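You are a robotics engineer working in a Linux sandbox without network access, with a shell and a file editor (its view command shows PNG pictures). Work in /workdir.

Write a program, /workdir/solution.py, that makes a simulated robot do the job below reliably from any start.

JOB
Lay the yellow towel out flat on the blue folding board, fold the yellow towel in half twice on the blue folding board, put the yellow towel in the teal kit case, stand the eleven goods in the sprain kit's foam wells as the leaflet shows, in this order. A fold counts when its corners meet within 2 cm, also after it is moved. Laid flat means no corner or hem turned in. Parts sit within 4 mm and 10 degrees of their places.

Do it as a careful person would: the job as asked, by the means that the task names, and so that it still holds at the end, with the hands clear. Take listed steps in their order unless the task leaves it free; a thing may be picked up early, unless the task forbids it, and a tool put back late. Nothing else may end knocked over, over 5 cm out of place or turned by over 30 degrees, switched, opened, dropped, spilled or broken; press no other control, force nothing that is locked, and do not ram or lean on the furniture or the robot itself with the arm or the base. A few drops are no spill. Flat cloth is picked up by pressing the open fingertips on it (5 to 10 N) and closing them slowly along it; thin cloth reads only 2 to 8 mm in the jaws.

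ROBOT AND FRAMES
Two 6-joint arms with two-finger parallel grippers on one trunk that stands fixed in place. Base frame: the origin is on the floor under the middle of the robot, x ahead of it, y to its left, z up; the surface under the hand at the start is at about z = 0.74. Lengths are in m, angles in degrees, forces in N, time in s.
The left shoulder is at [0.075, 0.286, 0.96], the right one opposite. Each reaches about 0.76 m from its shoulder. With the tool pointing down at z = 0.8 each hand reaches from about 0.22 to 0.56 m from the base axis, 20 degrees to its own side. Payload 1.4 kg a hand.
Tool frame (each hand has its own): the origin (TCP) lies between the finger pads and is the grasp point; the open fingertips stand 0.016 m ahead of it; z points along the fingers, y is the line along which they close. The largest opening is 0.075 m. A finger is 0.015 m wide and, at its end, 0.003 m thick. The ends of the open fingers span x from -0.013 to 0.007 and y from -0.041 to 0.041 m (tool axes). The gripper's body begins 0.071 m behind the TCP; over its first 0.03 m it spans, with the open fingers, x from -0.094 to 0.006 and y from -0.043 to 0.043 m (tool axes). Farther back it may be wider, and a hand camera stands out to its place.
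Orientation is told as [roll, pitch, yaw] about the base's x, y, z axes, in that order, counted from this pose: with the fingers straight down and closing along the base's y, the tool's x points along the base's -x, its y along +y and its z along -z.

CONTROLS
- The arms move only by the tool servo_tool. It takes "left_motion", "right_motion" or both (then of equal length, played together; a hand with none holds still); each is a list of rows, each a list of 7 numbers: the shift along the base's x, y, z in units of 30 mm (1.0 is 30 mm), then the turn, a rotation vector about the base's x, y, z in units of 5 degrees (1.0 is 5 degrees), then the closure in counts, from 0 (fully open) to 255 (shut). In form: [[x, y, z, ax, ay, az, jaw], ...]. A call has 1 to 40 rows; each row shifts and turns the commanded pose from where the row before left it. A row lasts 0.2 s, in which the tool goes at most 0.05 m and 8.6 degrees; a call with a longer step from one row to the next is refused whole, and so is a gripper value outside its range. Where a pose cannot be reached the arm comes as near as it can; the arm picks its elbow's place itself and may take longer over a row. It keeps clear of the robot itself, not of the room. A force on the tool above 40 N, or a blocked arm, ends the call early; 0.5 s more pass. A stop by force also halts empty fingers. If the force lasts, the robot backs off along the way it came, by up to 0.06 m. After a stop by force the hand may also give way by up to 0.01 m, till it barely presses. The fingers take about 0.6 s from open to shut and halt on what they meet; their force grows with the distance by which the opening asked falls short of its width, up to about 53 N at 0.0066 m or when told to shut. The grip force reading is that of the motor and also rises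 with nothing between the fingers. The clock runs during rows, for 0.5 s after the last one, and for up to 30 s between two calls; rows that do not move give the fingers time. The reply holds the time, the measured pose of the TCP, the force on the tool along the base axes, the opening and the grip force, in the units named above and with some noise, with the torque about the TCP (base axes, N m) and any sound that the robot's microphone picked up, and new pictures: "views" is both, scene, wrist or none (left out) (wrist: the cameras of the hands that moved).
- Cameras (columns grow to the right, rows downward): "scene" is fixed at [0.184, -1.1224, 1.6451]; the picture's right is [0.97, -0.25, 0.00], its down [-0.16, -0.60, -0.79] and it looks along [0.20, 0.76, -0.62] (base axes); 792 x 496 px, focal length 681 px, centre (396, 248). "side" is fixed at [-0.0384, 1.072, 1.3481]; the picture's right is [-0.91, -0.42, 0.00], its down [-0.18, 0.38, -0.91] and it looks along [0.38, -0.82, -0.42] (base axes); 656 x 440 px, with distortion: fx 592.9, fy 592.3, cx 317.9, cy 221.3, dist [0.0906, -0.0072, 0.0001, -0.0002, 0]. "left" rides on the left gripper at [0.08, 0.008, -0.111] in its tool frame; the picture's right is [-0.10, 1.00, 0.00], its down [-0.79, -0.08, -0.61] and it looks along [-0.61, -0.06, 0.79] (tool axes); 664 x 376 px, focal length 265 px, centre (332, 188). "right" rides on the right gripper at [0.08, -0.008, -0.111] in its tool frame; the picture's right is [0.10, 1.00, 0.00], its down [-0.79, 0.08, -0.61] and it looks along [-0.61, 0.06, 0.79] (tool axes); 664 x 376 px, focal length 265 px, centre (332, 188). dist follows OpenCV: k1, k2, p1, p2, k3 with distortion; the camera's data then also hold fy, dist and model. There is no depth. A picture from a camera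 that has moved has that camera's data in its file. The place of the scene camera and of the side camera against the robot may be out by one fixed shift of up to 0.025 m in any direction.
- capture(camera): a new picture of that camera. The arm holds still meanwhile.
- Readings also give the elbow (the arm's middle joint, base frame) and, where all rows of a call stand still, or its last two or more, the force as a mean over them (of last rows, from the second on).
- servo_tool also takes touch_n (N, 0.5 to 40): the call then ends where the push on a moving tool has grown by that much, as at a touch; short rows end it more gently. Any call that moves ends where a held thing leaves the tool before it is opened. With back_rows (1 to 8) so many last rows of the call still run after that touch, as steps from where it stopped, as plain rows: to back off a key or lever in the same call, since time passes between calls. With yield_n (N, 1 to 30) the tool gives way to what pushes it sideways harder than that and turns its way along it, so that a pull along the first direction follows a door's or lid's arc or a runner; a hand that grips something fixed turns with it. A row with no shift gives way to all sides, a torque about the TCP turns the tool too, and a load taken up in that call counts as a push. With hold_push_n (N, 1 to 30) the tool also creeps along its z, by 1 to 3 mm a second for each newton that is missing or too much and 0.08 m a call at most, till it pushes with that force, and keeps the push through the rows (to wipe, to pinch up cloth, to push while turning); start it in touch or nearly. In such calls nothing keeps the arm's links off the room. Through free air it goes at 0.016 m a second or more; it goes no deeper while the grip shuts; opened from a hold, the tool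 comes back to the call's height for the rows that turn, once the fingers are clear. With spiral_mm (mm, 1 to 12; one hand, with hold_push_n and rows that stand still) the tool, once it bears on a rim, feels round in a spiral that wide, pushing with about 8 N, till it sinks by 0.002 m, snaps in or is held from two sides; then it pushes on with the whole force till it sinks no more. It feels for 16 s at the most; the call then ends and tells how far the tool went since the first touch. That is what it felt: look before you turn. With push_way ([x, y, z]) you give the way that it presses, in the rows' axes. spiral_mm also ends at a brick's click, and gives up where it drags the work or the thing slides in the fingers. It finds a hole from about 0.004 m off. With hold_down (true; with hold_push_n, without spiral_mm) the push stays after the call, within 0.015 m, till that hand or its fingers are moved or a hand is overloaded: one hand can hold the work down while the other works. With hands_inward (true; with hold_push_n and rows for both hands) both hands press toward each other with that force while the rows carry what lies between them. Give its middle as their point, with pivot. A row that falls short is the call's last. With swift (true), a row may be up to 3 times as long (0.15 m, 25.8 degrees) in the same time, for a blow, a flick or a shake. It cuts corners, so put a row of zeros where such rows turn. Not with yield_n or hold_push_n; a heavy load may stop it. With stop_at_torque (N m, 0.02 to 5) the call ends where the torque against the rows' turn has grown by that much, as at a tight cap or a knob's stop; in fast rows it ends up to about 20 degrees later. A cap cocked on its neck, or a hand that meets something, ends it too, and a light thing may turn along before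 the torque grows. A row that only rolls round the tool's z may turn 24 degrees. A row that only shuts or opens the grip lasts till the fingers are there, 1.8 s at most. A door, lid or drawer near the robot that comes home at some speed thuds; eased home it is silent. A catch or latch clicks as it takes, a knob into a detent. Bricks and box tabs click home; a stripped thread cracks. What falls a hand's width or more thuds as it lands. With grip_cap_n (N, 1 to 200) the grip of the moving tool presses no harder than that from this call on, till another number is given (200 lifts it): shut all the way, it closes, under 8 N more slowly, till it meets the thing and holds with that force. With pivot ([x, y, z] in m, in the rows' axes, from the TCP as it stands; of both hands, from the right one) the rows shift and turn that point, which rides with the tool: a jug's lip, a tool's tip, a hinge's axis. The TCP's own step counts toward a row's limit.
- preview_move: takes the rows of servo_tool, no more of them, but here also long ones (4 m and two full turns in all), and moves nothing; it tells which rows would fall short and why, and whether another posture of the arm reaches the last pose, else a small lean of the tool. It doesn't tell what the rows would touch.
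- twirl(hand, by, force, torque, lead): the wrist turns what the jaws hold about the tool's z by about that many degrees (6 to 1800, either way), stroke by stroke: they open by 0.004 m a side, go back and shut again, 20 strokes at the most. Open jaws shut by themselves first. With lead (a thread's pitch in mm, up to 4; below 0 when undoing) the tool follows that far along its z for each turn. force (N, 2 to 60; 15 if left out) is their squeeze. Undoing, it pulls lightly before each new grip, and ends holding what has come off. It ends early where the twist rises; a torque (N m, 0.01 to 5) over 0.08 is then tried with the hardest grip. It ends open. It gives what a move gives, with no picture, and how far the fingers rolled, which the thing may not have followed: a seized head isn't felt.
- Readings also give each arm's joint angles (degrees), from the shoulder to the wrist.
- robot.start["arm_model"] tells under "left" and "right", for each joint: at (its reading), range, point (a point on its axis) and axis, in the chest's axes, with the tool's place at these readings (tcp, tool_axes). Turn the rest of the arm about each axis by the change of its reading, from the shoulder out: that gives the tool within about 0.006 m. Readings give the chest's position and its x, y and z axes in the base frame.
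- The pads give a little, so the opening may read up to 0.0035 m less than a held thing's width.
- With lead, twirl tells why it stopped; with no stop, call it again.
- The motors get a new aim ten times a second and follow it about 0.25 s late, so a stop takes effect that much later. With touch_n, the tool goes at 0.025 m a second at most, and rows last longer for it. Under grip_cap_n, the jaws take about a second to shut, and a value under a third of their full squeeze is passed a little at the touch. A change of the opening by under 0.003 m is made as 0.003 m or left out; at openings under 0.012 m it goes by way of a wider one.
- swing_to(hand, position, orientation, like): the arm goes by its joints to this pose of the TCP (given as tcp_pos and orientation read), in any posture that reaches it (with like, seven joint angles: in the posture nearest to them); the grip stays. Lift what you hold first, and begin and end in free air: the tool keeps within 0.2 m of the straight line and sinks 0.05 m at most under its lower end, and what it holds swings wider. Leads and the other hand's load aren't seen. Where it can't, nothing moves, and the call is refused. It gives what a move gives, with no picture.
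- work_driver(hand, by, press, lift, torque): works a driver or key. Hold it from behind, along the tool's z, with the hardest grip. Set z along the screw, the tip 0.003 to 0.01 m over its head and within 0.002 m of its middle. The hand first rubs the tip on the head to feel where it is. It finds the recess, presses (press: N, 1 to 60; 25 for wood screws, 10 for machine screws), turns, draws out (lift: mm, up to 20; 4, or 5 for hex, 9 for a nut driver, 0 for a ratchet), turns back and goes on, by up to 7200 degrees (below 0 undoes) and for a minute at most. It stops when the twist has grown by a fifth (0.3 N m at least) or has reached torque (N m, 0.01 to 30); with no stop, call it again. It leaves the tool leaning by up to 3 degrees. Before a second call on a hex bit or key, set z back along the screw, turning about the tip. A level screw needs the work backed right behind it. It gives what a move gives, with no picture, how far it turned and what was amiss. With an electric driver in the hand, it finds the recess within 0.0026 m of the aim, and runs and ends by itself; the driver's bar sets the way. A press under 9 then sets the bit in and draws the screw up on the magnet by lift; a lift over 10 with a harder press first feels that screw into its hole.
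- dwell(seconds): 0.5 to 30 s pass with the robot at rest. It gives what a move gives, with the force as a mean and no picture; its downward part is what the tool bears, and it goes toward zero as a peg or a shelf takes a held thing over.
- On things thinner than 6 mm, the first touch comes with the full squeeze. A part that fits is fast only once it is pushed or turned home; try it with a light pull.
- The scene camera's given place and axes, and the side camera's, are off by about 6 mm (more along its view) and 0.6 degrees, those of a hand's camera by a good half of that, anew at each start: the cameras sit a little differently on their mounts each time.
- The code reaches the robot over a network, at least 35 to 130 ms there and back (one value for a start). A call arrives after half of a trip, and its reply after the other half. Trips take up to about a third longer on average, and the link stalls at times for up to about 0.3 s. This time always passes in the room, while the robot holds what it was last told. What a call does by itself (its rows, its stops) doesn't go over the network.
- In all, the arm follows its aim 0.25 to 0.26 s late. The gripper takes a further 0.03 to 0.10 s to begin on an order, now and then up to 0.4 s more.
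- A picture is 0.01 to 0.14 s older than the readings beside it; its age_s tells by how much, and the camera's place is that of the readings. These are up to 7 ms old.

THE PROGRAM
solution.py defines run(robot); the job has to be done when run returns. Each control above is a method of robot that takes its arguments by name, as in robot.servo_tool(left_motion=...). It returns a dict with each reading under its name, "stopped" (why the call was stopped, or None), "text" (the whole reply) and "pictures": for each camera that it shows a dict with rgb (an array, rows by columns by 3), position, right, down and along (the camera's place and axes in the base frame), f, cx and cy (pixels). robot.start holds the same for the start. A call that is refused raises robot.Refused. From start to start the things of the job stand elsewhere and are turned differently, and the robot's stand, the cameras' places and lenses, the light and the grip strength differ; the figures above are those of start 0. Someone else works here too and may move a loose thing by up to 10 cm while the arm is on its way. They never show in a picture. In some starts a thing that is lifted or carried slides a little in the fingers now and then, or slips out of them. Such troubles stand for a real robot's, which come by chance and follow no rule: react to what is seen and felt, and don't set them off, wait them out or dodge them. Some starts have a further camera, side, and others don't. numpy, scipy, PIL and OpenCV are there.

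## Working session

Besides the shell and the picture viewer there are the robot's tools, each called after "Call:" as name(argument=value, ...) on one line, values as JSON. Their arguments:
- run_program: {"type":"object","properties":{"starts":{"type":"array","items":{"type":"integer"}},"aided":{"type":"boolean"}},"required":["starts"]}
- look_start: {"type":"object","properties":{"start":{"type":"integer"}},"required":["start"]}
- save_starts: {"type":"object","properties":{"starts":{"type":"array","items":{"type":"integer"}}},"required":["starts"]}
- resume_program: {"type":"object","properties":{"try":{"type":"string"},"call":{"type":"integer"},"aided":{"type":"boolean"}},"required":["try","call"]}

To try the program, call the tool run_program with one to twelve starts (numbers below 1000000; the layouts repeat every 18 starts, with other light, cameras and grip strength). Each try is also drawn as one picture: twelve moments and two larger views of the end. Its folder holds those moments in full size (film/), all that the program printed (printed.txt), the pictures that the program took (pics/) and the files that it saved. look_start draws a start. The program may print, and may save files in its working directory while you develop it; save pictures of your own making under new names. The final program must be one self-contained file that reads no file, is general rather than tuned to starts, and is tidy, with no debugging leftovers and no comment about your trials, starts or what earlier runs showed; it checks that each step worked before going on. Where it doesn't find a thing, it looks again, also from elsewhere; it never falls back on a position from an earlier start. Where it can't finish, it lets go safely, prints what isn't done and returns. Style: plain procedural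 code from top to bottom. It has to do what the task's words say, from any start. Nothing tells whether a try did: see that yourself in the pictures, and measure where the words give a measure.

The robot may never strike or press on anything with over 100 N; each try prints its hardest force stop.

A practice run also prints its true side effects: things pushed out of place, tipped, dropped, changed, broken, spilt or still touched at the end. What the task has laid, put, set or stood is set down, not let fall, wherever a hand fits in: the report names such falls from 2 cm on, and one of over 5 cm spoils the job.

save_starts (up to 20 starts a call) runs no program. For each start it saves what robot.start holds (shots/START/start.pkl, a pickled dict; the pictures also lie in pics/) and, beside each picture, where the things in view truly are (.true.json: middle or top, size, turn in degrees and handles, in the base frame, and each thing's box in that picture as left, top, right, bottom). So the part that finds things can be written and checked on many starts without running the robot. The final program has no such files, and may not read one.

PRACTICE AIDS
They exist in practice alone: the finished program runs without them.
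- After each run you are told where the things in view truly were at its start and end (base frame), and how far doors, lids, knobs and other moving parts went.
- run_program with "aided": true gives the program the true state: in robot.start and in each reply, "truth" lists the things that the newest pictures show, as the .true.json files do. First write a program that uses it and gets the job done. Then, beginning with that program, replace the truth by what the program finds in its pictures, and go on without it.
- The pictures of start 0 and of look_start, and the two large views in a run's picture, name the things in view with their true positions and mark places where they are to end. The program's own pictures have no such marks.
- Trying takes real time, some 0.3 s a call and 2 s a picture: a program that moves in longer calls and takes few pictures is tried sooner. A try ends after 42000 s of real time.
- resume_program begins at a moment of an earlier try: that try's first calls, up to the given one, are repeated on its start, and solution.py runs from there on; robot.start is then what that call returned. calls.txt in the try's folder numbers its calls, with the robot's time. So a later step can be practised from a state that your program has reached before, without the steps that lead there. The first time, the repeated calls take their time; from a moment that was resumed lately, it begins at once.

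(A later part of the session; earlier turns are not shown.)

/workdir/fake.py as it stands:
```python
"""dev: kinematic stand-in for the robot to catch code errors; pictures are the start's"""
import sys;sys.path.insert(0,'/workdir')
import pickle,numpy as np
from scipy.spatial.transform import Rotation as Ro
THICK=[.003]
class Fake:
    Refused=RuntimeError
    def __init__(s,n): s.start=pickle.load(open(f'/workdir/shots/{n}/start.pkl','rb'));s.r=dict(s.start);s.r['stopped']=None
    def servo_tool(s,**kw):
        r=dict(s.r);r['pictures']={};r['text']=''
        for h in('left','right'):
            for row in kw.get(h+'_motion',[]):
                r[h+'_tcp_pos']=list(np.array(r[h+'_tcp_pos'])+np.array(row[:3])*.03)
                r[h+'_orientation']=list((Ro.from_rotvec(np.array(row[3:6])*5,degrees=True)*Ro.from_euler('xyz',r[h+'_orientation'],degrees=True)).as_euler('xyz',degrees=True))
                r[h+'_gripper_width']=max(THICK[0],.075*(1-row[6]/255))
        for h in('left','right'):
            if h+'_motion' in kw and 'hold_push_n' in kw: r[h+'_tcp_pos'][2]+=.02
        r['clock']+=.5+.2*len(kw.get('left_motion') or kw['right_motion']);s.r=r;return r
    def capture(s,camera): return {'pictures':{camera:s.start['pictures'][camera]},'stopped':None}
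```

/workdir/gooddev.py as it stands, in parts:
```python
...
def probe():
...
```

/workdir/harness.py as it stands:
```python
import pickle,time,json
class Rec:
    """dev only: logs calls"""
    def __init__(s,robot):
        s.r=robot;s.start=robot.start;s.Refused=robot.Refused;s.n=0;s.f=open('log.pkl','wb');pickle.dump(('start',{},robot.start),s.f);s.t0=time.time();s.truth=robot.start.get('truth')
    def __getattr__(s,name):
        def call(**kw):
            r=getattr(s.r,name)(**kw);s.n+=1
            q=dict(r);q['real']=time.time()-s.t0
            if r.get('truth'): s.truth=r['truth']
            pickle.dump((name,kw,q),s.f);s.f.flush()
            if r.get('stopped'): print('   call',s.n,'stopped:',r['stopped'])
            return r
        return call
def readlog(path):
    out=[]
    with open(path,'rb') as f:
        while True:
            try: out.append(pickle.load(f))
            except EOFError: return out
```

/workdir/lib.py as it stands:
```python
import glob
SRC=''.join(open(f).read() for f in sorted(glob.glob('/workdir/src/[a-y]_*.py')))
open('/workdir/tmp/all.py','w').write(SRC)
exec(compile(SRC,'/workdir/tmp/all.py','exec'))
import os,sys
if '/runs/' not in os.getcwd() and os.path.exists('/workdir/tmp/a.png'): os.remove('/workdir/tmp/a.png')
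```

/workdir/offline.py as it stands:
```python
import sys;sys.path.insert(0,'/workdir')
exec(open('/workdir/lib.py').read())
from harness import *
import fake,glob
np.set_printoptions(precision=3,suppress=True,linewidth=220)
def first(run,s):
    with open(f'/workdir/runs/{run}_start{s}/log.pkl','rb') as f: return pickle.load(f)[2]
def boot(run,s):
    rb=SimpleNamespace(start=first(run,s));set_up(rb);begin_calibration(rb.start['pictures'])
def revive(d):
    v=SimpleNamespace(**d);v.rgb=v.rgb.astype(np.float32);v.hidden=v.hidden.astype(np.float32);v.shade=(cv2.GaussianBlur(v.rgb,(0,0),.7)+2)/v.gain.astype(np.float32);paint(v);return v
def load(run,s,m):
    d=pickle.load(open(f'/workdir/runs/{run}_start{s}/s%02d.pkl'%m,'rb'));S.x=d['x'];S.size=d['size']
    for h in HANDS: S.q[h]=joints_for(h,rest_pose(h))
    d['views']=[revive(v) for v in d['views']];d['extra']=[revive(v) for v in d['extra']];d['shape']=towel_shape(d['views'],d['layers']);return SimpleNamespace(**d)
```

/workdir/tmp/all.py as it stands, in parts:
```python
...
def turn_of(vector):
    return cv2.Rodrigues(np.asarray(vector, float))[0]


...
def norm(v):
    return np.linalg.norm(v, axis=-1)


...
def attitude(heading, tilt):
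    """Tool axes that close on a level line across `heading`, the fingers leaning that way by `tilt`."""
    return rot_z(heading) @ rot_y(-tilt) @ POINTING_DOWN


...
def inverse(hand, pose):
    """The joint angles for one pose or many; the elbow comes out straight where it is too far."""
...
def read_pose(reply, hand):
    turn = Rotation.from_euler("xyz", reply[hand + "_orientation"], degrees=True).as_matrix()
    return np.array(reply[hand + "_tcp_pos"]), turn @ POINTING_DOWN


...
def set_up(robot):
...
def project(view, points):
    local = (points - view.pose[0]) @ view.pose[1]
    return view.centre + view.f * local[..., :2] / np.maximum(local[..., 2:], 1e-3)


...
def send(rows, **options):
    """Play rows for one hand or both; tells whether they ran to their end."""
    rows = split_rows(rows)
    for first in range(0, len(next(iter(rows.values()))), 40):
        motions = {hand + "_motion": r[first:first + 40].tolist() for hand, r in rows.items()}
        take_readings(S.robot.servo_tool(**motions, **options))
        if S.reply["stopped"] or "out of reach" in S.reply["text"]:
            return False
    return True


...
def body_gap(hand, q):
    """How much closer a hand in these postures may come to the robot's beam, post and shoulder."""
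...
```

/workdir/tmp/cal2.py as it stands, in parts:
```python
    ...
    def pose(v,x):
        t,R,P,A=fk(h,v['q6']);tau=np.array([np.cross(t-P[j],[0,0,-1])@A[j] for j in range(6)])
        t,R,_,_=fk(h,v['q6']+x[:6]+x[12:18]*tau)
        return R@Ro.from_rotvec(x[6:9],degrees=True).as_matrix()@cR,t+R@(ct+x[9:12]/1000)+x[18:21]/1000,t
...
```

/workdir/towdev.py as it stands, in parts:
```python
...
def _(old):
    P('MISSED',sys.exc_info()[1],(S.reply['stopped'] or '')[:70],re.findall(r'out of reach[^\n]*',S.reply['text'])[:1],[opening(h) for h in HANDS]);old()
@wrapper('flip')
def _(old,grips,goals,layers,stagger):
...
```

```bash
cd /workdir && for s in 1 4 10 16 2 6 17 9; do sed -e 's/|loc11/|/g' -e 's/ F\[[^]]*\]//g' -e "s/['()]//g" -e 's/the commanded pose is now the measured one//' -e 's/stopped in row 4 right hand: it sank and bears again, or is held from two sides/SANK/' -e 's/case \[.*\] t.*//' -e 's/ w[0-9.]* f[0-9]*//' -e 's/ c[0-9]* at\[[^]]*\]//' -e 's/\.[0-9]\([],]\)/&/g' runs/022_start$s/dev.txt | cut -c1-250; done
```

```text
start 1 lean cap 10
ban t27 | hand[2.6,1.4,-1.3] tl1 off[-1.8,-0.9]pre[-2.1,-1.4,-0.8] end[-0.2,-0.3,-8.5] z-8.5 => True [1.0,-0.5,0.0], 0 
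ban t25 | hand[-0.6,0.1,-0.6] tl0 off[2.8,1.1]pre[3.1,1.5,4.9] end[-1.2,1.9,-14.4] => True [1.0,-0.9,0.0], 0 
jar t19 STOP stopped in row 14 right hand: the held thing left the tool;  [] unseen => False None 
can t22 | hand[-0.2,-0.8,-0.3] tl0 off[0.0,0.0]pre[-0.7,0.2,6.3] end[1.5,-0.3,-13.9] => True [0.9,-0.5,0.0], 0 
rol t4 |loc10 hand[0.8,-2.8,-1.8] tl1 off[1.9,0.7]pre[2.9,-1.4,3.7] end[2.1,-1.2,-1.2] | hand[-1.4,1.1,1.3] tl1 off[-0.0,0.0]pre[0.0,1.3,7.3] end[2.1,2.0,0.5] | hand[-0.9,-0.3,-0.1] tl1 off[-0.0,0.0]pre[0.5,0.2,5.2] end[1.4,1.7,0.4] => False [-0.4,0.
rol t4 LOST
Traceback most recent call last:
  File "solution.py", line 5, in run
    try: experimentstart_no
         ~~~~~~~~~~^^^^^^^^^^^^
  File "<string>", line 69, in experiment
ValueError: The truth value of an array with more than one element is ambiguous. Use a.any or a.all

start 4 lean cap 15
ban t25 | hand[-1.9,0.1,-0.8] tl1 off[0.0,0.0]pre[-1.5,-3.1,3.1] end[1.0,0.5,-9.0] z-11.1 => True [1.1,-1.4,0.0], 0 
ban t19 | hand[-1.0,-0.8,0.3] tl1 off[-1.8,-0.8]pre[-1.1,-1.0,7.6] end[-0.7,-1.3,-13.4] => True [-0.9,-0.4,0.0], 0 
jar t22 | hand[-1.5,-1.6,-0.3] tl1 off[2.6,1.6]pre[0.5,1.6,0.3] end[3.7,3.7,-0.4] | hand[0.2,0.7,-0.1] tl1 off[0.0,0.0]pre[-1.7,0.0,3.1] end[2.6,1.6,-0.3] | hand[-0.6,0.0,0.8] tl1 off[-0.0,-0.0]pre[1.0,1.0,7.3] end[1.3,1.1,-3.2] => False [0.9,0.6,-0.
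can t19 | hand[-0.1,0.0,0.1] tl2 off[-1.3,0.7]pre[-0.7,-2.5,4.6] end[0.7,3.5,-11.5] => True [0.1,-1.3,0.0], 0 
rol t4 |loc10 hand[-2.0,-0.0,-1.3] tl1 off[0.0,-0.0]pre[-4.8,-6.1,3.6] end[0.7,0.8,-7.4] z-9.7 => True [-0.0,0.5,-0.5], 0 
rol t25 | hand[-1.5,-0.3,-0.9] tl0 off[0.7,1.9]pre[-1.0,0.6,4.3] end[-0.2,1.3,-12.0] => True [1.1,-0.6,-0.5], 0 
box t14 | hand[-0.6,0.7,0.3] tl0 off[3.0,-0.5]pre[-5.5,-7.6,3.5] end[-8.6,-13.6,-3.8] | hand[-1.0,-0.6,3.2] tl0 off[-0.0,-0.0]pre[-14.4,-17.8,-0.4] end[-14.3,-17.8,-1.5] | hand[1.2,1.5,1.1] tl2 off[0.0,0.0]pre[-12.3,-11.3,1.0] end[-12.2,-10.3,-0.6] =
via t19 LOST
via t19 | hand[-3.8,-0.4,1.0] tl1 off[-0.0,-0.0]pre[-1.7,-3.3,2.2] end[0.9,-0.8,-11.2] => True [0.1,-2.1,0.0], 0 
via t35 | hand[-0.6,1.5,-0.5] tl1 off[-2.0,0.3]pre[-0.4,1.4,5.0] end[-1.0,0.6,-13.4] => True [-0.7,-0.2,0.0], 0 
via t37 |loc00 hand[0.6,-2.1,-0.6] tl3 off[2.2,-2.1]pre[3.6,-1.7,5.7] end[0.0,-2.5,-13.2] => True [1.1,-1.1,0.0], 0 
start 10 plain cap 22
ban t50 LOST
ban t52 | hand[-1.7,-2.4,-1.6] tl1 off[0.9,0.4]pre[-0.7,-1.4,2.2] end[1.1,1.3,-2.3] | hand[0.6,-1.3,-0.5] tl1 off[0.0,0.0]pre[1.0,-2.5,-5.0] end[-0.3,-1.7,-6.8] z-9.4 => True [-0.2,-1.5,0.0], 0 
jar t32 | hand[-0.7,-1.3,-1.1] tl0 off[0.0,-0.0]pre[-2.0,-0.7,0.9] end[-1.0,-1.4,-8.7] z-12.8 => True [-1.3,-0.6,-0.5], 0 
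can t40 | hand[-0.5,-0.4,-0.5] tl1 off[0.5,0.9]pre[1.8,3.0,3.6] end[3.4,2.1,-0.6] | hand[0.0,-1.2,1.0] tl1 off[-0.0,-0.0]pre[-1.7,-0.4,2.1] end[2.5,0.5,-0.8] | hand[0.2,-0.5,-0.3] tl1 off[0.0,0.0]pre[2.2,0.1,5.2] end[-0.7,-2.7,-8.1] z-11.7 => True [-
rol t37 | hand[1.5,-0.9,-1.6] tl1 off[0.0,-0.0]pre[2.5,-3.1,3.5] end[0.6,-0.7,-7.1] z-11.6 => True [0.4,0.3,-0.5], 0 
rol t32 | hand[-0.8,-1.3,-1.2] tl1 off[0.9,-0.4]pre[1.9,-2.4,2.3] end[2.3,-2.4,-1.2] | hand[-0.4,-0.0,0.3] tl1 off[-0.0,0.0]pre[2.0,-2.0,5.0] end[2.4,-2.1,-1.0] | hand[0.2,0.1,0.7] tl1 off[0.0,0.0]pre[-0.5,-2.4,1.1] end[2.6,-0.2,-2.1] => False [3.1,0
box t32 | hand[-1.9,-0.6,-1.2] tl0 off[0.0,-0.0]pre[-0.3,-0.1,2.0] end[0.4,-0.9,-7.5] z-12.0 => True [1.7,-1.6,-0.5], 0 
via t27 | hand[-2.1,-1.5,-0.3] tl0 off[-0.7,0.7]pre[-0.8,-1.2,2.6] end[-0.5,0.3,-7.5] z-13.1 => True [-0.1,1.0,0.0], 0 
via t25 | hand[0.3,-0.2,-1.1] tl1 off[-0.0,-0.0]pre[2.1,-1.3,4.1] end[1.8,-0.7,-1.4] | hand[-0.9,0.0,0.6] tl1 off[0.0,-0.0]pre[0.3,-0.6,3.8] end[1.4,-0.9,-8.2] z-13.1 => True [1.1,-0.0,0.0], 0 
via t25 | hand[-1.3,-0.6,-1.0] tl1 off[0.9,-0.5]pre[-0.3,2.1,2.5] end[1.3,2.0,-0.9] | hand[0.8,0.4,0.5] tl1 off[0.0,0.0]pre[1.7,0.9,5.6] end[1.6,0.4,-5.5] z-11.2 => True [1.0,0.0,0.0], 0 
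via t27 |loc10 hand[-3.0,0.6,-1.2] tl1 off[0.0,0.0]pre[2.0,1.3,4.2] end[-0.0,0.5,-5.8] z-10.4 => True [1.1,-1.1,0.0], 0 
start 16 lean cap 35
ban t32 LOST
ban t27 | hand[0.6,0.5,0.2] tl1 off[-1.4,-1.5]pre[-1.9,-1.1,-0.9] end[0.2,1.5,-7.7] z-8.1 => True [-0.7,-1.1,0.0], 0 
jar t29 | hand[1.3,-2.1,-0.8] tl1 off[-3.0,0.4]pre[-5.3,0.4,0.9] end[-0.1,-1.2,-13.8] => True [-0.3,-2.1,-0.5], 0 
can t42 | hand[-1.0,0.8,-2.0] tl3 off[1.2,0.9]pre[-1.3,0.0,1.9] end[1.5,0.6,-13.8] => True [-0.1,-1.2,0.0], 0 
rol t22 | hand[-0.7,-1.1,0.0] tl0 off[-0.0,0.0]pre[1.4,-0.3,6.1] end[0.4,-1.1,-13.1] => True [-0.5,-0.9,-0.5], 0 
rol t2 | hand[0.2,1.3,-0.5] tl1 off[-0.7,-1.9]pre[3.8,-0.8,10.2] end[-11.2,-13.6,0.1] | hand[1.2,-0.3,0.3] tl1 off[0.0,0.0]pre[-11.9,-14.0,0.9] end[-11.2,-12.9,0.9] | hand[0.0,-0.1,-0.3] tl2 off[0.0,-0.0]pre[-11.5,-13.9,0.5] end[-11.1,-13.5,0.4] => F
box t22 | hand[-0.7,0.8,-0.3] tl1 off[2.9,-0.9]pre[-1.9,-0.6,0.7] end[1.1,0.2,-13.1] => True [0.7,-0.9,-0.5], 0 
via t19 | hand[1.6,0.3,-0.8] tl2 off[1.4,0.5]pre[-0.5,0.7,2.9] end[1.2,0.1,-13.9] => True [1.0,-1.0,0.0], 0 
via t19 | hand[0.2,1.3,-0.3] tl1 off[0.0,-0.0]pre[-0.3,1.0,5.5] end[-1.2,-0.3,-12.8] => True [-1.1,-1.1,0.0], 0 
via t35 |loc10 hand[2.0,-1.3,-0.5] tl1 off[0.5,1.9]pre[2.4,2.9,4.3] end[-0.5,6.4,0.2] |loc10 hand[-1.1,-0.1,0.9] tl1 off[0.0,-0.0]pre[-2.6,-0.7,1.3] end[-0.8,1.5,-6.3] z-12.7 => True [0.8,0.8,0.0], 0 
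via t40 |loc10 hand[2.3,-0.6,0.6] tl1 off[1.4,2.7]pre[2.2,4.6,3.5] end[1.3,1.0,-13.7] => True [-0.2,0.7,0.0], 0 
start 2 plain cap 10
ban t45 | hand[0.9,0.4,-6.4] tl3 off[-0.0,0.0]pre[0.0,-0.1,3.9] end[0.9,0.0,-1.9] | hand[0.4,0.7,-0.5] tl2 off[-0.0,0.0]pre[-1.7,-2.2,-6.6] end[-0.5,-0.4,-8.1] z-9.6 => True [-0.3,0.1,0.0], 0 
ban t37 | hand[-0.3,-1.2,-1.3] tl1 off[0.8,-0.6]pre[-1.0,-4.7,-0.2] end[1.9,-0.6,-2.4] | hand[0.8,0.6,0.9] tl1 off[0.0,0.0]pre[-0.7,-0.1,-2.1] end[-1.2,0.2,-6.4] z-10.2 => True [-1.8,0.1,0.0], 0 
jar t32 | hand[-3.8,0.9,-2.7] tl1 off[-0.0,-0.0]pre[-3.3,-1.3,-0.5] end[0.2,-0.5,-8.4] z-12.4 => True [1.2,-0.1,-0.5], 0 
can t35 | hand[-1.3,-1.2,-2.6] tl1 off[0.4,-0.9]pre[-2.4,-4.0,-1.4] end[1.8,-0.0,-3.7] | hand[-1.4,0.5,0.4] tl0 off[0.0,0.0]pre[1.3,0.4,9.2] end[-0.3,1.6,-5.8] z-12.4 => True [-0.2,-0.2,0.0], 0 
rol t35 | hand[1.7,0.9,-2.0] tl0 off[0.0,0.0]pre[-1.4,-1.7,1.6] end[-0.1,0.1,-0.5] |loc10 hand[-0.9,-1.4,-1.2] tl1 off[-0.0,0.0]pre[2.0,-0.4,6.3] end[-0.0,-1.2,-2.5] | hand[-0.1,0.3,0.3] tl1 off[-0.0,-0.0]pre[-0.6,-2.0,4.0] end[2.4,0.9,-1.4] => False
rol t27 | hand[-0.1,1.1,-0.3] tl0 off[-0.7,-0.7]pre[-1.5,-0.5,2.6] end[-1.5,-0.6,-8.4] z-10.8 => True [0.0,-2.0,-0.5], 0 
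box t29 | hand[-1.3,1.0,-0.6] tl1 off[0.0,0.0]pre[-2.8,-0.6,1.5] end[0.2,0.6,-7.4] z-12.0 => True [0.9,-0.5,-0.5], 0 
via t22 | hand[-3.3,-4.5,1.2] tl1 off[-1.0,0.1]pre[0.9,-2.9,4.6] end[0.1,-0.2,-1.8] | hand[0.4,-1.0,1.0] tl2 off[-0.0,-0.0]pre[-0.3,-2.7,2.1] end[0.5,-1.4,-0.7] | hand[0.3,0.3,-0.1] tl2 off[-0.0,0.0]pre[-1.4,-1.9,0.5] end[1.4,-0.4,-1.5] => False [0.2
via t19 | hand[-1.0,0.6,-1.0] tl1 off[-0.0,-0.0]pre[1.2,-3.2,5.1] end[0.0,-3.6,-0.3] | hand[-0.6,-1.0,0.4] tl2 off[0.0,0.0]pre[-2.9,-4.7,0.7] end[0.6,-0.5,-2.2] | hand[0.6,1.3,0.8] tl2 off[0.0,-0.0]pre[-1.0,-1.0,0.9] end[0.9,-0.9,-3.8] => False [-0.3
via t19 | hand[1.0,-1.7,0.2] tl1 off[-0.9,0.4]pre[0.3,-6.3,0.8] end[1.8,-0.8,-3.4] | hand[-1.7,-0.3,-0.4] tl4 off[0.0,0.0]pre[1.2,0.8,6.6] end[0.2,0.6,-4.9] z-13.3 => True [-0.9,-0.3,0.0], 0 
via t19 |loc10 hand[-0.2,-5.6,1.0] tl1 off[-0.0,0.0]pre[-0.0,0.0,4.5] end[0.3,0.4,-6.0] z-11.4 => True [0.5,-0.4,0.0], 0 
start 6 plain cap 15
ban t50 | hand[0.8,2.0,-0.8] tl0 off[-0.0,-0.0]pre[0.3,2.9,4.8] end[0.6,2.8,-1.5] | hand[-0.4,-0.9,-0.4] tl0 off[-0.0,0.0]pre[-2.2,-0.8,-3.1] end[-2.1,-1.9,-9.3] z-9.7 => True [0.5,-0.3,0.0], 0 
ban t47 | hand[-0.7,-1.0,-0.5] tl0 off[-0.8,0.5]pre[-2.5,0.7,0.3] end[1.0,0.8,-2.7] | hand[-1.7,0.3,-0.3] tl1 off[-0.0,0.0]pre[0.8,1.7,3.9] end[2.3,1.2,-0.6] | hand[2.0,0.4,1.4] tl1 off[0.0,0.0]pre[-0.9,0.5,-0.4] end[2.4,0.4,-1.1] => False [0.1,-0.3,
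jar t37 | hand[0.0,-0.7,-0.2] tl0 off[-0.0,-0.0]pre[-1.8,-0.5,-1.2] end[1.6,-0.7,-3.8] | hand[-0.4,0.2,0.2] tl1 off[0.0,-0.0]pre[3.3,0.1,5.7] end[-0.9,-1.4,-5.0] z-8.1 => True [-0.4,-1.9,-0.5], 0 
can t45 | hand[-2.6,0.4,-2.2] tl2 off[-0.7,0.7]pre[-3.7,5.2,1.3] end[-2.2,0.5,-8.6] z-12.6 => True [-0.1,-1.0,0.0], 0 
rol t37 | hand[0.6,0.2,-1.9] tl0 off[0.0,-0.0]pre[1.3,-2.1,3.1] end[2.2,-1.3,-0.9] | hand[-1.7,-0.9,-0.4] tl2 off[0.0,0.0]pre[0.8,-1.3,5.6] end[4.7,1.5,-0.3] | hand[0.7,0.8,0.3] tl1 off[0.0,0.0]pre[4.0,1.7,10.0] end[2.8,0.6,-0.6] => False [-0.7,0.1,7
rol t35 | hand[1.2,0.2,0.5] tl1 off[0.9,-0.3]pre[3.9,-2.9,4.6] end[4.3,-2.5,0.0] | hand[-2.2,1.4,-1.3] tl1 off[0.0,0.0]pre[2.1,-1.9,4.9] end[3.3,2.2,-0.5] | hand[1.3,-1.1,0.5] tl1 off[0.0,0.0]pre[-0.7,-2.4,1.5] end[3.8,-0.6,-0.2] => False [-1.0,-0.8,
box t45 | hand[-2.1,0.0,1.6] tl1 off[0.0,-0.0]pre[1.1,-1.8,4.3] end[1.0,-0.9,-1.0] | hand[0.4,-1.1,0.3] tl0 off[0.0,-0.0]pre[1.1,-0.9,5.2] end[2.4,0.1,0.1] | hand[0.5,0.2,-0.5] tl0 off[0.0,0.0]pre[0.4,-0.2,4.9] end[0.5,0.1,-5.4] z-12.3 => True [1.0,-
via t32 | hand[-0.3,0.7,-0.1] tl0 off[0.1,1.0]pre[1.6,-2.0,2.6] end[-0.6,-1.1,-7.4] z-11.8 => True [-0.5,-0.7,0.0], 0 
via t29 | hand[0.1,-0.1,0.3] tl1 off[0.0,-0.0]pre[-2.7,1.8,1.2] end[0.1,0.8,-4.5] z-10.6 => True [0.3,-0.9,0.0], 0 
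via t27 |loc10 hand[0.1,-0.9,0.3] tl3 off[-1.0,0.1]pre[1.8,1.6,8.4] end[-0.5,0.5,-8.7] z-13.2 => True [0.5,-0.6,0.0], 0 
via t25 |loc00 hand[-1.4,-1.5,0.7] tl1 off[-0.0,-0.0]pre[-1.4,-3.6,3.5] end[-0.1,-2.0,-7.3] z-11.6 => True [-0.6,-0.5,0.0], 0 
start 17 plain cap 35
ban t42 LOST
ban t35 | hand[0.3,-0.6,-0.4] tl1 off[0.9,-0.4]pre[0.9,-1.9,4.1] end[-0.9,-0.8,-10.0] z-13.2 => True [-1.5,-1.3,0.0], 0 
jar t25 | hand[1.0,1.3,-0.8] tl1 off[0.0,0.0]pre[0.6,0.2,3.9] end[0.4,-1.0,-6.0] z-11.6 => True [-1.0,0.6,-0.5], 0 
can t32 | hand[0.6,0.0,-1.3] tl1 off[-0.7,-0.7]pre[-2.6,1.7,2.9] end[-1.9,0.2,-7.5] z-12.2 => True [-1.3,-1.3,0.0], 0 
rol t32 | hand[-1.5,0.5,-0.8] tl0 off[-0.0,0.0]pre[0.4,1.9,3.1] end[1.4,1.3,-0.4] | hand[0.6,-0.4,0.5] tl0 off[0.0,0.0]pre[-2.2,0.5,3.1] end[0.7,-0.7,-5.0] z-10.6 => True [1.0,-0.3,-0.5], 0 
rol t42 | hand[-2.2,-0.7,-1.1] tl1 off[-0.9,0.4]pre[-1.6,0.7,2.7] end[1.4,2.2,-0.3] | hand[0.1,0.4,0.2] tl0 off[-0.0,0.0]pre[-0.6,-0.7,3.3] end[-0.5,1.8,-0.7] | hand[0.8,-0.7,-0.0] tl0 off[-0.0,-0.0]pre[0.8,-0.1,5.2] end[-0.6,-0.8,-7.7] z-11.3 => Tru
box t22 | hand[-0.2,0.4,0.5] tl1 off[0.0,-0.0]pre[1.6,-0.3,4.5] end[1.8,-0.5,0.3] | hand[-0.3,-0.1,-0.0] tl2 off[0.0,0.0]pre[1.0,-0.0,6.5] end[-0.1,1.1,-6.1] z-12.5 => True [0.8,-1.0,-0.5], 0 
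via t19 | hand[-0.7,-0.8,-1.0] tl1 off[-0.2,1.0]pre[0.4,1.6,3.7] end[1.4,1.5,-4.9] z-12.7 => True [0.3,0.9,0.0], 0 
via t19 | hand[-0.3,-0.4,-0.0] tl1 off[-0.0,-0.0]pre[-0.2,-0.3,1.3] end[0.8,0.3,-1.3] | hand[0.6,0.2,-0.5] tl2 off[0.0,0.0]pre[2.0,0.3,5.3] end[0.4,-0.1,-6.5] z-11.2 => True [-0.1,-1.2,0.0], 0 
via t27 | hand[-2.1,-0.2,-1.5] tl0 off[0.8,0.6]pre[-1.5,2.6,2.7] end[-1.0,-0.8,-8.0] z-12.1 => True [-0.7,-0.8,0.0], 0 
via t45 |loc00 hand[-2.0,1.7,0.2] tl1 off[0.0,-0.0]pre[-5.0,-0.9,0.2] end[0.4,0.7,-6.5] z-12.8 => True [1.0,0.1,0.0], 0 
start 9 lean cap 22
ban t32 | hand[-0.3,0.6,-0.5] tl0 off[2.0,-0.4]pre[2.5,-0.5,7.4] end[0.5,1.5,-13.1] => True [-0.1,-0.2,0.0], 0 
ban t27 | hand[-1.5,-1.4,-1.0] tl1 off[-1.3,2.7]pre[-1.7,5.1,8.8] end[7.8,4.3,-0.2] | hand[0.8,1.3,1.7] tl1 off[-0.0,-0.0]pre[0.1,0.3,1.5] end[-1.8,-0.5,-10.9] z-12.0 => True [-0.6,-1.2,0.0], 0 
jar t22 | hand[-0.0,0.6,-0.3] tl1 off[1.0,-1.1]pre[0.3,-0.4,7.3] end[-1.1,-1.1,-13.3] => True [-1.0,-1.1,-0.5], 0 
can t40 | hand[-0.6,-2.5,-0.2] tl1 off[0.0,-0.0]pre[2.3,-0.1,6.7] end[-0.2,-1.4,-13.5] => True [-1.3,-1.3,0.0], 0 
rol t22 | hand[-1.3,0.8,-0.8] tl1 off[2.0,0.2]pre[0.0,0.3,5.0] end[0.0,1.0,-11.1] => True [1.1,-0.6,-0.5], 0 
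rol t25 | hand[-1.7,-0.2,-0.6] tl0 off[2.9,-0.8]pre[5.1,3.7,9.1] end[-0.0,-1.3,-12.6] => True [0.4,-1.4,-0.5], 0 
box t47 | hand[-1.7,0.4,-1.0] tl0 off[1.5,0.2]pre[-0.8,-1.6,3.3] end[0.8,0.1,-13.4] => True [0.9,-1.0,-0.5], 0 
via t19 | hand[-1.2,1.0,0.1] tl2 off[0.0,0.0]pre[-0.6,0.4,3.5] end[-1.7,-0.1,-14.3] => True [-0.7,-0.1,0.0], 0 
via t19 | hand[-1.7,-1.2,-1.1] tl1 off[-2.0,0.2]pre[24.9,16.6,1.6] end[-20.3,-2.1,-4.9] z-5.0 => True [-29.0,0.8,0.0], 0 
via t45 |loc00 hand[-0.1,-0.0,-0.4] tl1 off[-2.9,-0.8]pre[-3.9,-1.9,2.8] end[-0.8,-0.1,-12.4] => True [0.3,-0.8,0.0], 0 
via t59 |loc00 hand[-3.8,4.4,2.4] tl5 off[1.3,0.7]pre[0.5,8.8,7.3] end[12.0,7.6,6.3] |loc00 hand[2.1,1.6,0.9] tl31 off[0.0,0.0]pre[2.4,1.4,9.7] end[2.9,7.3,7.7] |loc00 hand[-1.1,2.4,-0.1] tl31 off[0.0,-0.0]pre[1.3,4.5,9.1] end[1.2,9.2,7.7] => False [
```

```bash
cd /workdir
cat > tmp/q.py <<'E'
import sys,re;sys.path.insert(0,'/workdir')
from harness import *
for s in (0,1,2,3,4,6,7,9,10,14,16,17):
    L=readlog(f'runs/022_start{s}/log.pkl');o=[]
    for i,(n,kw,r) in enumerate(L):
        if n=='servo_tool':
            m=re.findall(r'out of reach[^\n]*',r['text'])
            if m: o.append('%d:%s'%(i,re.sub(r'out of reach.*?can\)?|the arm would|right hand|left hand','',m[0])[:70]))
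            x=[l for l in r['text'].split('\n') if re.search('sound|heard|thud|microph',l)]
            if x: o.append('%d:%s'%(i,x[0][:60]))
    print(s,len(o),o[:7])
E
python3 tmp/q.py; python3 - <<'E'
import pickle
o=pickle.load(open('/workdir/runs/022_start3/probe.pkl','rb'))
print(o[0][:4],o[0][4][:700]);print(o[16][:4],o[16][4][:500])
E
```

```text
0 1 ['85:: row 7 (row 7: joint 4 at its end (1 is at the shoulder); short by 0.']
1 0 []
2 0 []
3 0 []
4 0 []
6 0 []
7 0 []
9 1 ["138:: row 1 (row 1: the arm can't take that pose from this posture; short "]
10 1 ["13:: row 1 (row 1:  meet the robot's body; short by 0.014 m and 3.0 degre"]
14 1 ['109:heard: crack']
16 1 ["151:: row 1 (row 1: the arm can't take that pose from this posture; short "]
17 1 ["13:: row 1 (row 1:  meet the robot's body; short by 0.004 m and 1.0 degre"]
(0, -40, 0.76, 0) every row is in reach
(0, 0, 0.76, 0) right hand would fall short: row 25, 26, 27, 28, 29, 30, 31, 32, 33 (row 25: the arm would meet the robot's body; short by 0.009 m and 0.0 degrees; no clear posture reaches the last pose from here)
```

```bash
cd /workdir && cat > joints.py <<'E'
# python3 joints.py RUN start from to : measured joints and (command - measured) of the right arm
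exec(open('/workdir/offline.py').read())
def history(run,s,h='right'):
    L=readlog(f'runs/{run}_start{s}/log.pkl');set_up(SimpleNamespace(start=L[0][2]));aim=read_pose(L[0][2],h);out=[]
    for i,(n,kw,r) in enumerate(L):
        if n!='servo_tool' or h+'_motion' not in kw: continue
        path=[]
        for row in kw[h+'_motion']: aim=(aim[0]+np.array(row[:3])*.03,turn_of(np.array(row[3:6])*5*DEG)@aim[1]);path.append(inverse(h,aim))
        q=inverse(h,read_pose(r,h));out.append((i,q,np.array(path),r,kw))
        if r['stopped']: aim=read_pose(r,h)
    return out
if __name__=='__main__':
    np.set_printoptions(precision=1)
    for a in sys.argv[2:]:
        s,lo,hi=map(int,a.split(':'));print('start',s)
        for i,q,path,r,kw in history(sys.argv[1],s):
            if lo<=i<=hi: print(i,len(path),q/DEG,(path[-1]-q)/DEG,'F',np.round(r['right_force']).astype(int),'w%.0f'%(r['right_gripper_width']*1000),[k[:5] for k in kw if 'motion' not in k] or '')
E
python3 joints.py 022 7:62:70 4:101:110 16:75:84
```

```text
start 7
63 20 [ 27.7  37.2   7.1  44.6 -26.   96.9] [-0.4  1.3  0.2 -0.5 -1.3  0.8] F [-1  1  2] w54 
65 5 [ 27.6  40.6   8.2  40.4 -25.9  97. ] [-0.3  1.1  0.4 -0.6  0.3  0.2] F [0 2 2] w54 
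66 2 [ 27.6  40.6   8.2  40.2 -25.9  97. ] [-0.3  1.1  0.4 -0.5  0.3  0.2] F [-1  0  5] w38 ['grip_']
67 32 [ 49.2  53.2 -21.4  30.4   1.3   0.9] [ 0.2  1.8 -0.1 -0.7  1.2 -1. ] F [2 0 2] w38 
70 14 [ 47.3  59.2 -32.   36.8   3.1  -0.6] [-1.   2.4 -1.9  0.1  0.6 -1.6] F [-10  -8   3] w38 
start 4
101 10 [ 36.9  54.6 -21.5  65.7 -10.8 -52.7] [ -0.6   7.7 -13.6  11.2   2.5   0.7] F [-6 -5  0] w39 
103 11 [ 36.9  56.  -22.2  66.1 -11.4 -52.4] [ -0.4   7.8 -12.7   9.8   3.3   0.2] F [-6 -6  3] w39 
104 11 [ 36.9  57.6 -24.6  68.  -11.4 -52.6] [ -0.4   9.1 -13.2   8.    3.8  -1.2] F [-7 -5  4] w39 
106 8 [ 37.   57.  -24.9  67.5 -10.1 -52.6] [ -0.4   8.2 -14.4  11.4   2.6  -1.2] F [-6 -5  0] w39 
108 5 [ 37.1  57.2 -24.7  67.6 -10.5 -52.8] [ -0.5   8.2 -12.6   9.2   1.2  -1.1] F [-3 -2  3] w39 
109 5 [ 37.1  57.5 -25.   67.3 -10.4 -52.7] [ -0.6   9.3 -13.2   4.6   2.9  -0.9] F [-7 -4  8] w39 
start 16
75 19 [  32.4   53.7  -19.3   62.3    2.6 -104.3] [-0.1  6.3 -8.9  5.1  1.8 -0.2] F [4 3 9] w40 
77 10 [  32.5   54.1  -20.1   64.     2.6 -104.3] [  0.3   7.9 -13.4  11.2   2.3   1.4] F [-5 -4  0] w40 
79 8 [  32.5   54.   -19.8   63.7    2.7 -104.2] [  0.4   8.7 -12.7  10.4   2.2   1.5] F [-5 -4  4] w40 
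80 9 [  32.6   55.3  -22.3   65.7    2.7 -103.9] [  0.4   9.9 -12.4   8.2   2.7   1.4] F [-5 -4  8] w40 
82 7 [  32.5   55.1  -22.1   65.9    3.  -103.9] [  0.5   8.6 -14.   10.8   2.6   1.4] F [-6 -4  2] w40 
84 6 [  32.6   55.2  -22.1   65.3    3.2 -103.3] [  0.5   9.1 -13.5   6.5   2.4   0.8] F [-5 -3  6] w40 
```

```bash
cd /workdir
cat > gl.py <<'E'
# offline access to the goods pictures of a run
exec(open('/workdir/offline.py').read())
def recs(run,s,tag=None):
    for f in sorted(glob.glob(f'/workdir/runs/{run}_start{s}/g*.pkl')):
        d=SimpleNamespace(**pickle.load(open(f,'rb')));d.n=int(f[-7:-4])
        if tag is None or d.tag in tag.split(): yield d
def crop(d,point,half,size=200,img=None):
    v=SimpleNamespace(**d.view) if isinstance(d.view,dict) else d.view;uv=project(v,point);r=max(half*v.f/norm(point-v.pose[0]),12)
    return cv2.resize(cv2.getRectSubPix((v.rgb if img is None else img).astype(np.float32),(int(2*r),int(2*r)),tuple((uv-.5).tolist())),(size,size),interpolation=cv2.INTER_CUBIC).clip(0,255).astype(np.uint8)
def sheet(ims,cols):
    ims=ims+[ims[0]*0]*(-len(ims)%cols);cv2.imwrite('/workdir/tmp/a.png',np.vstack([np.hstack(ims[i:i+cols]) for i in range(0,len(ims),cols)])[...,::-1])
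E
cat > tmp/q.py <<'E'
exec(open('/workdir/gl.py').read())
ims=[]
for tag in('above','well'):
    seen=set()
    for d in recs('022',9,tag):
        if d.kind not in seen:
            seen.add(d.kind);ims.append(crop(d,d.target.foot+UP*GOODS[d.kind][1]/2,.062,260))
sheet(ims,6)
E
python3 tmp/q.py
```

```text
(no output)
```

View /workdir/tmp/a.png

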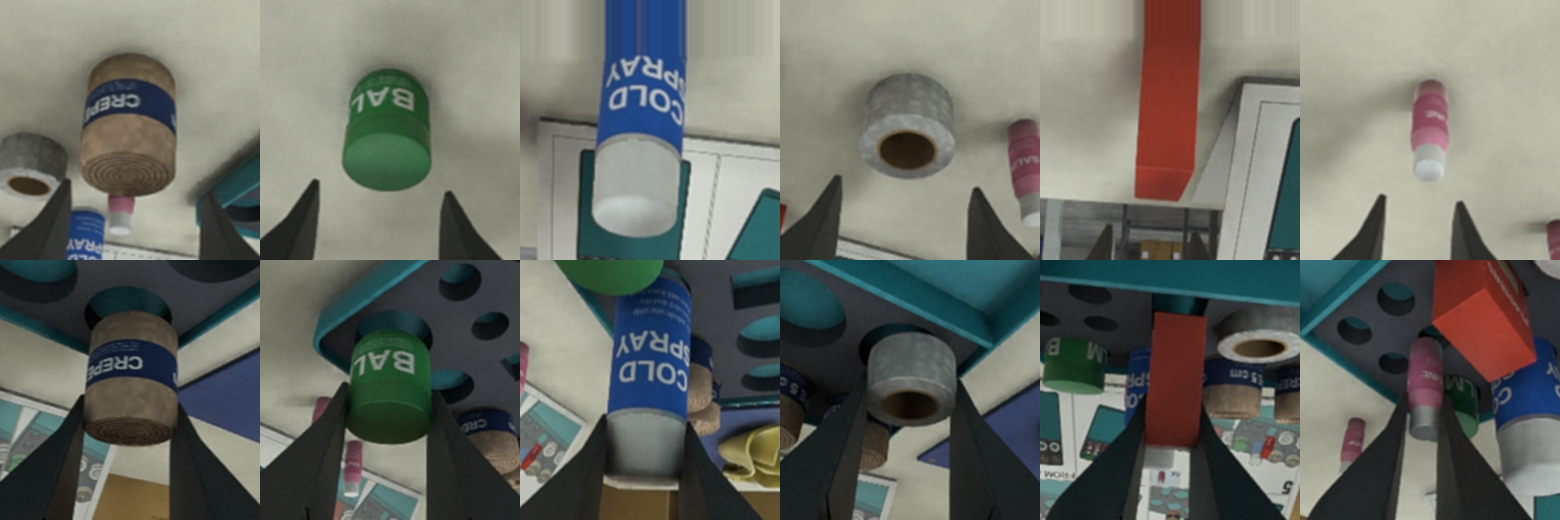

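```bash
cd /workdir
cat > tmp/q.py <<'E'
exec(open('/workdir/gl.py').read())
import re
boot('022',3);S.x[PART['right']]=0
o=pickle.load(open('/workdir/runs/022_start3/probe.pkl','rb'));tab={};B=[]
for hd,tl,z,jaw,r in o:
    x0,st=(.34,.006) if tl<=0 else (.4,.0075);m=re.search(r'\(row (\d+): ([^;]*); short by ([\d.]+)',r)
    if not m: x,why=x0-32*st,'ok'
    else: x,why=x0-(int(m[1])-2)*st,'b' if 'body' in m[2] else 'j'+m[2][6] if 'joint' in m[2] else '?'
    g=body_gap('right',inverse('right',(np.array([x,-.27,z]),attitude(hd*DEG,tl*DEG))))
    tab.setdefault((hd,tl,jaw),[]).append('%.3f%-2s(%3d)'%(x,why,g*1000))
    if why=='b' and m[1]!='1': B.append((hd,tl,z,x,jaw))
for k,v in tab.items(): print(k,*v)
pickle.dump(B,open('/workdir/tmp/B.pkl','wb'))
E
python3 tmp/q.py
```

```text
(0, -40, 0) 0.148ok(-35) 0.160b (-41) 0.346j4(144) 0.346j4(146)
(0, -40, 255) 0.148ok(-35) 0.160b (-41) 0.346j4(144) 0.346j4(146)
(0, -20, 0) 0.160b (-37) 0.172b (-32) 0.178b (-26) 0.166b (-15)
(0, -20, 255) 0.160b (-37) 0.172b (-32) 0.178b (-26) 0.166b (-15)
(0, 0, 0) 0.202b (-16) 0.196b (-22) 0.226b (  5) 0.214b ( -5)
(0, 0, 255) 0.202b (-16) 0.196b (-22) 0.226b (  5) 0.214b ( -5)
(0, 20, 0) 0.302b ( -5) 0.295b (-13) 0.250b ( -2) 0.265b ( 11)
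(0, 20, 255) 0.302b ( -5) 0.295b (-13) 0.250b ( -2) 0.265b ( 11)
(45, -40, 0) 0.190b (-11) 0.196b (-10) 0.202b ( -4) 0.346j4(141)
(45, -20, 0) 0.202b ( -4) 0.202b ( -6) 0.202b ( -6) 0.154b (-20)
(45, 0, 0) 0.214b (-16) 0.214b (  2) 0.202b ( -9) 0.166b (-20)
(45, 20, 0) 0.265b ( -5) 0.258b (-12) 0.213b ( -3) 0.183b (-10)
(90, -40, 0) 0.226b ( -3) 0.226b ( -4) 0.226b ( -4) 0.148ok(-25)
(90, -20, 0) 0.226b ( -4) 0.226b ( -3) 0.226b ( -1) 0.172b (-18)
(90, 0, 0) 0.226b ( -3) 0.226b ( -4) 0.214b ( -4) 0.184b (-10)
(90, 20, 0) 0.228b ( -2) 0.228b ( -2) 0.220b (  1) 0.190b ( -5)
(-45, -40, 0) 0.190b (-11) 0.196b (-10) 0.202b ( -4) 0.148ok(-25)
(-45, -20, 0) 0.202b ( -4) 0.202b ( -6) 0.202b ( -6) 0.154b (-20)
(-45, 0, 0) 0.214b (-16) 0.214b (  2) 0.202b ( -9) 0.178b ( -9)
(-45, 20, 0) 0.273b ( -7) 0.265b (-14) 0.213b ( -3) 0.190b ( -3)
(-90, -40, 0) 0.226b ( -3) 0.226b ( -3) 0.226b ( -4) 0.184b (-19)
(-90, -20, 0) 0.226b ( -3) 0.226b ( -3) 0.226b ( -1) 0.190b (-10)
(-90, 0, 0) 0.226b ( -4) 0.226b ( -4) 0.214b ( -4) 0.190b ( -7)
(-90, 20, 0) 0.228b ( -2) 0.228b ( -2) 0.220b (  0) 0.190b ( -5)
```

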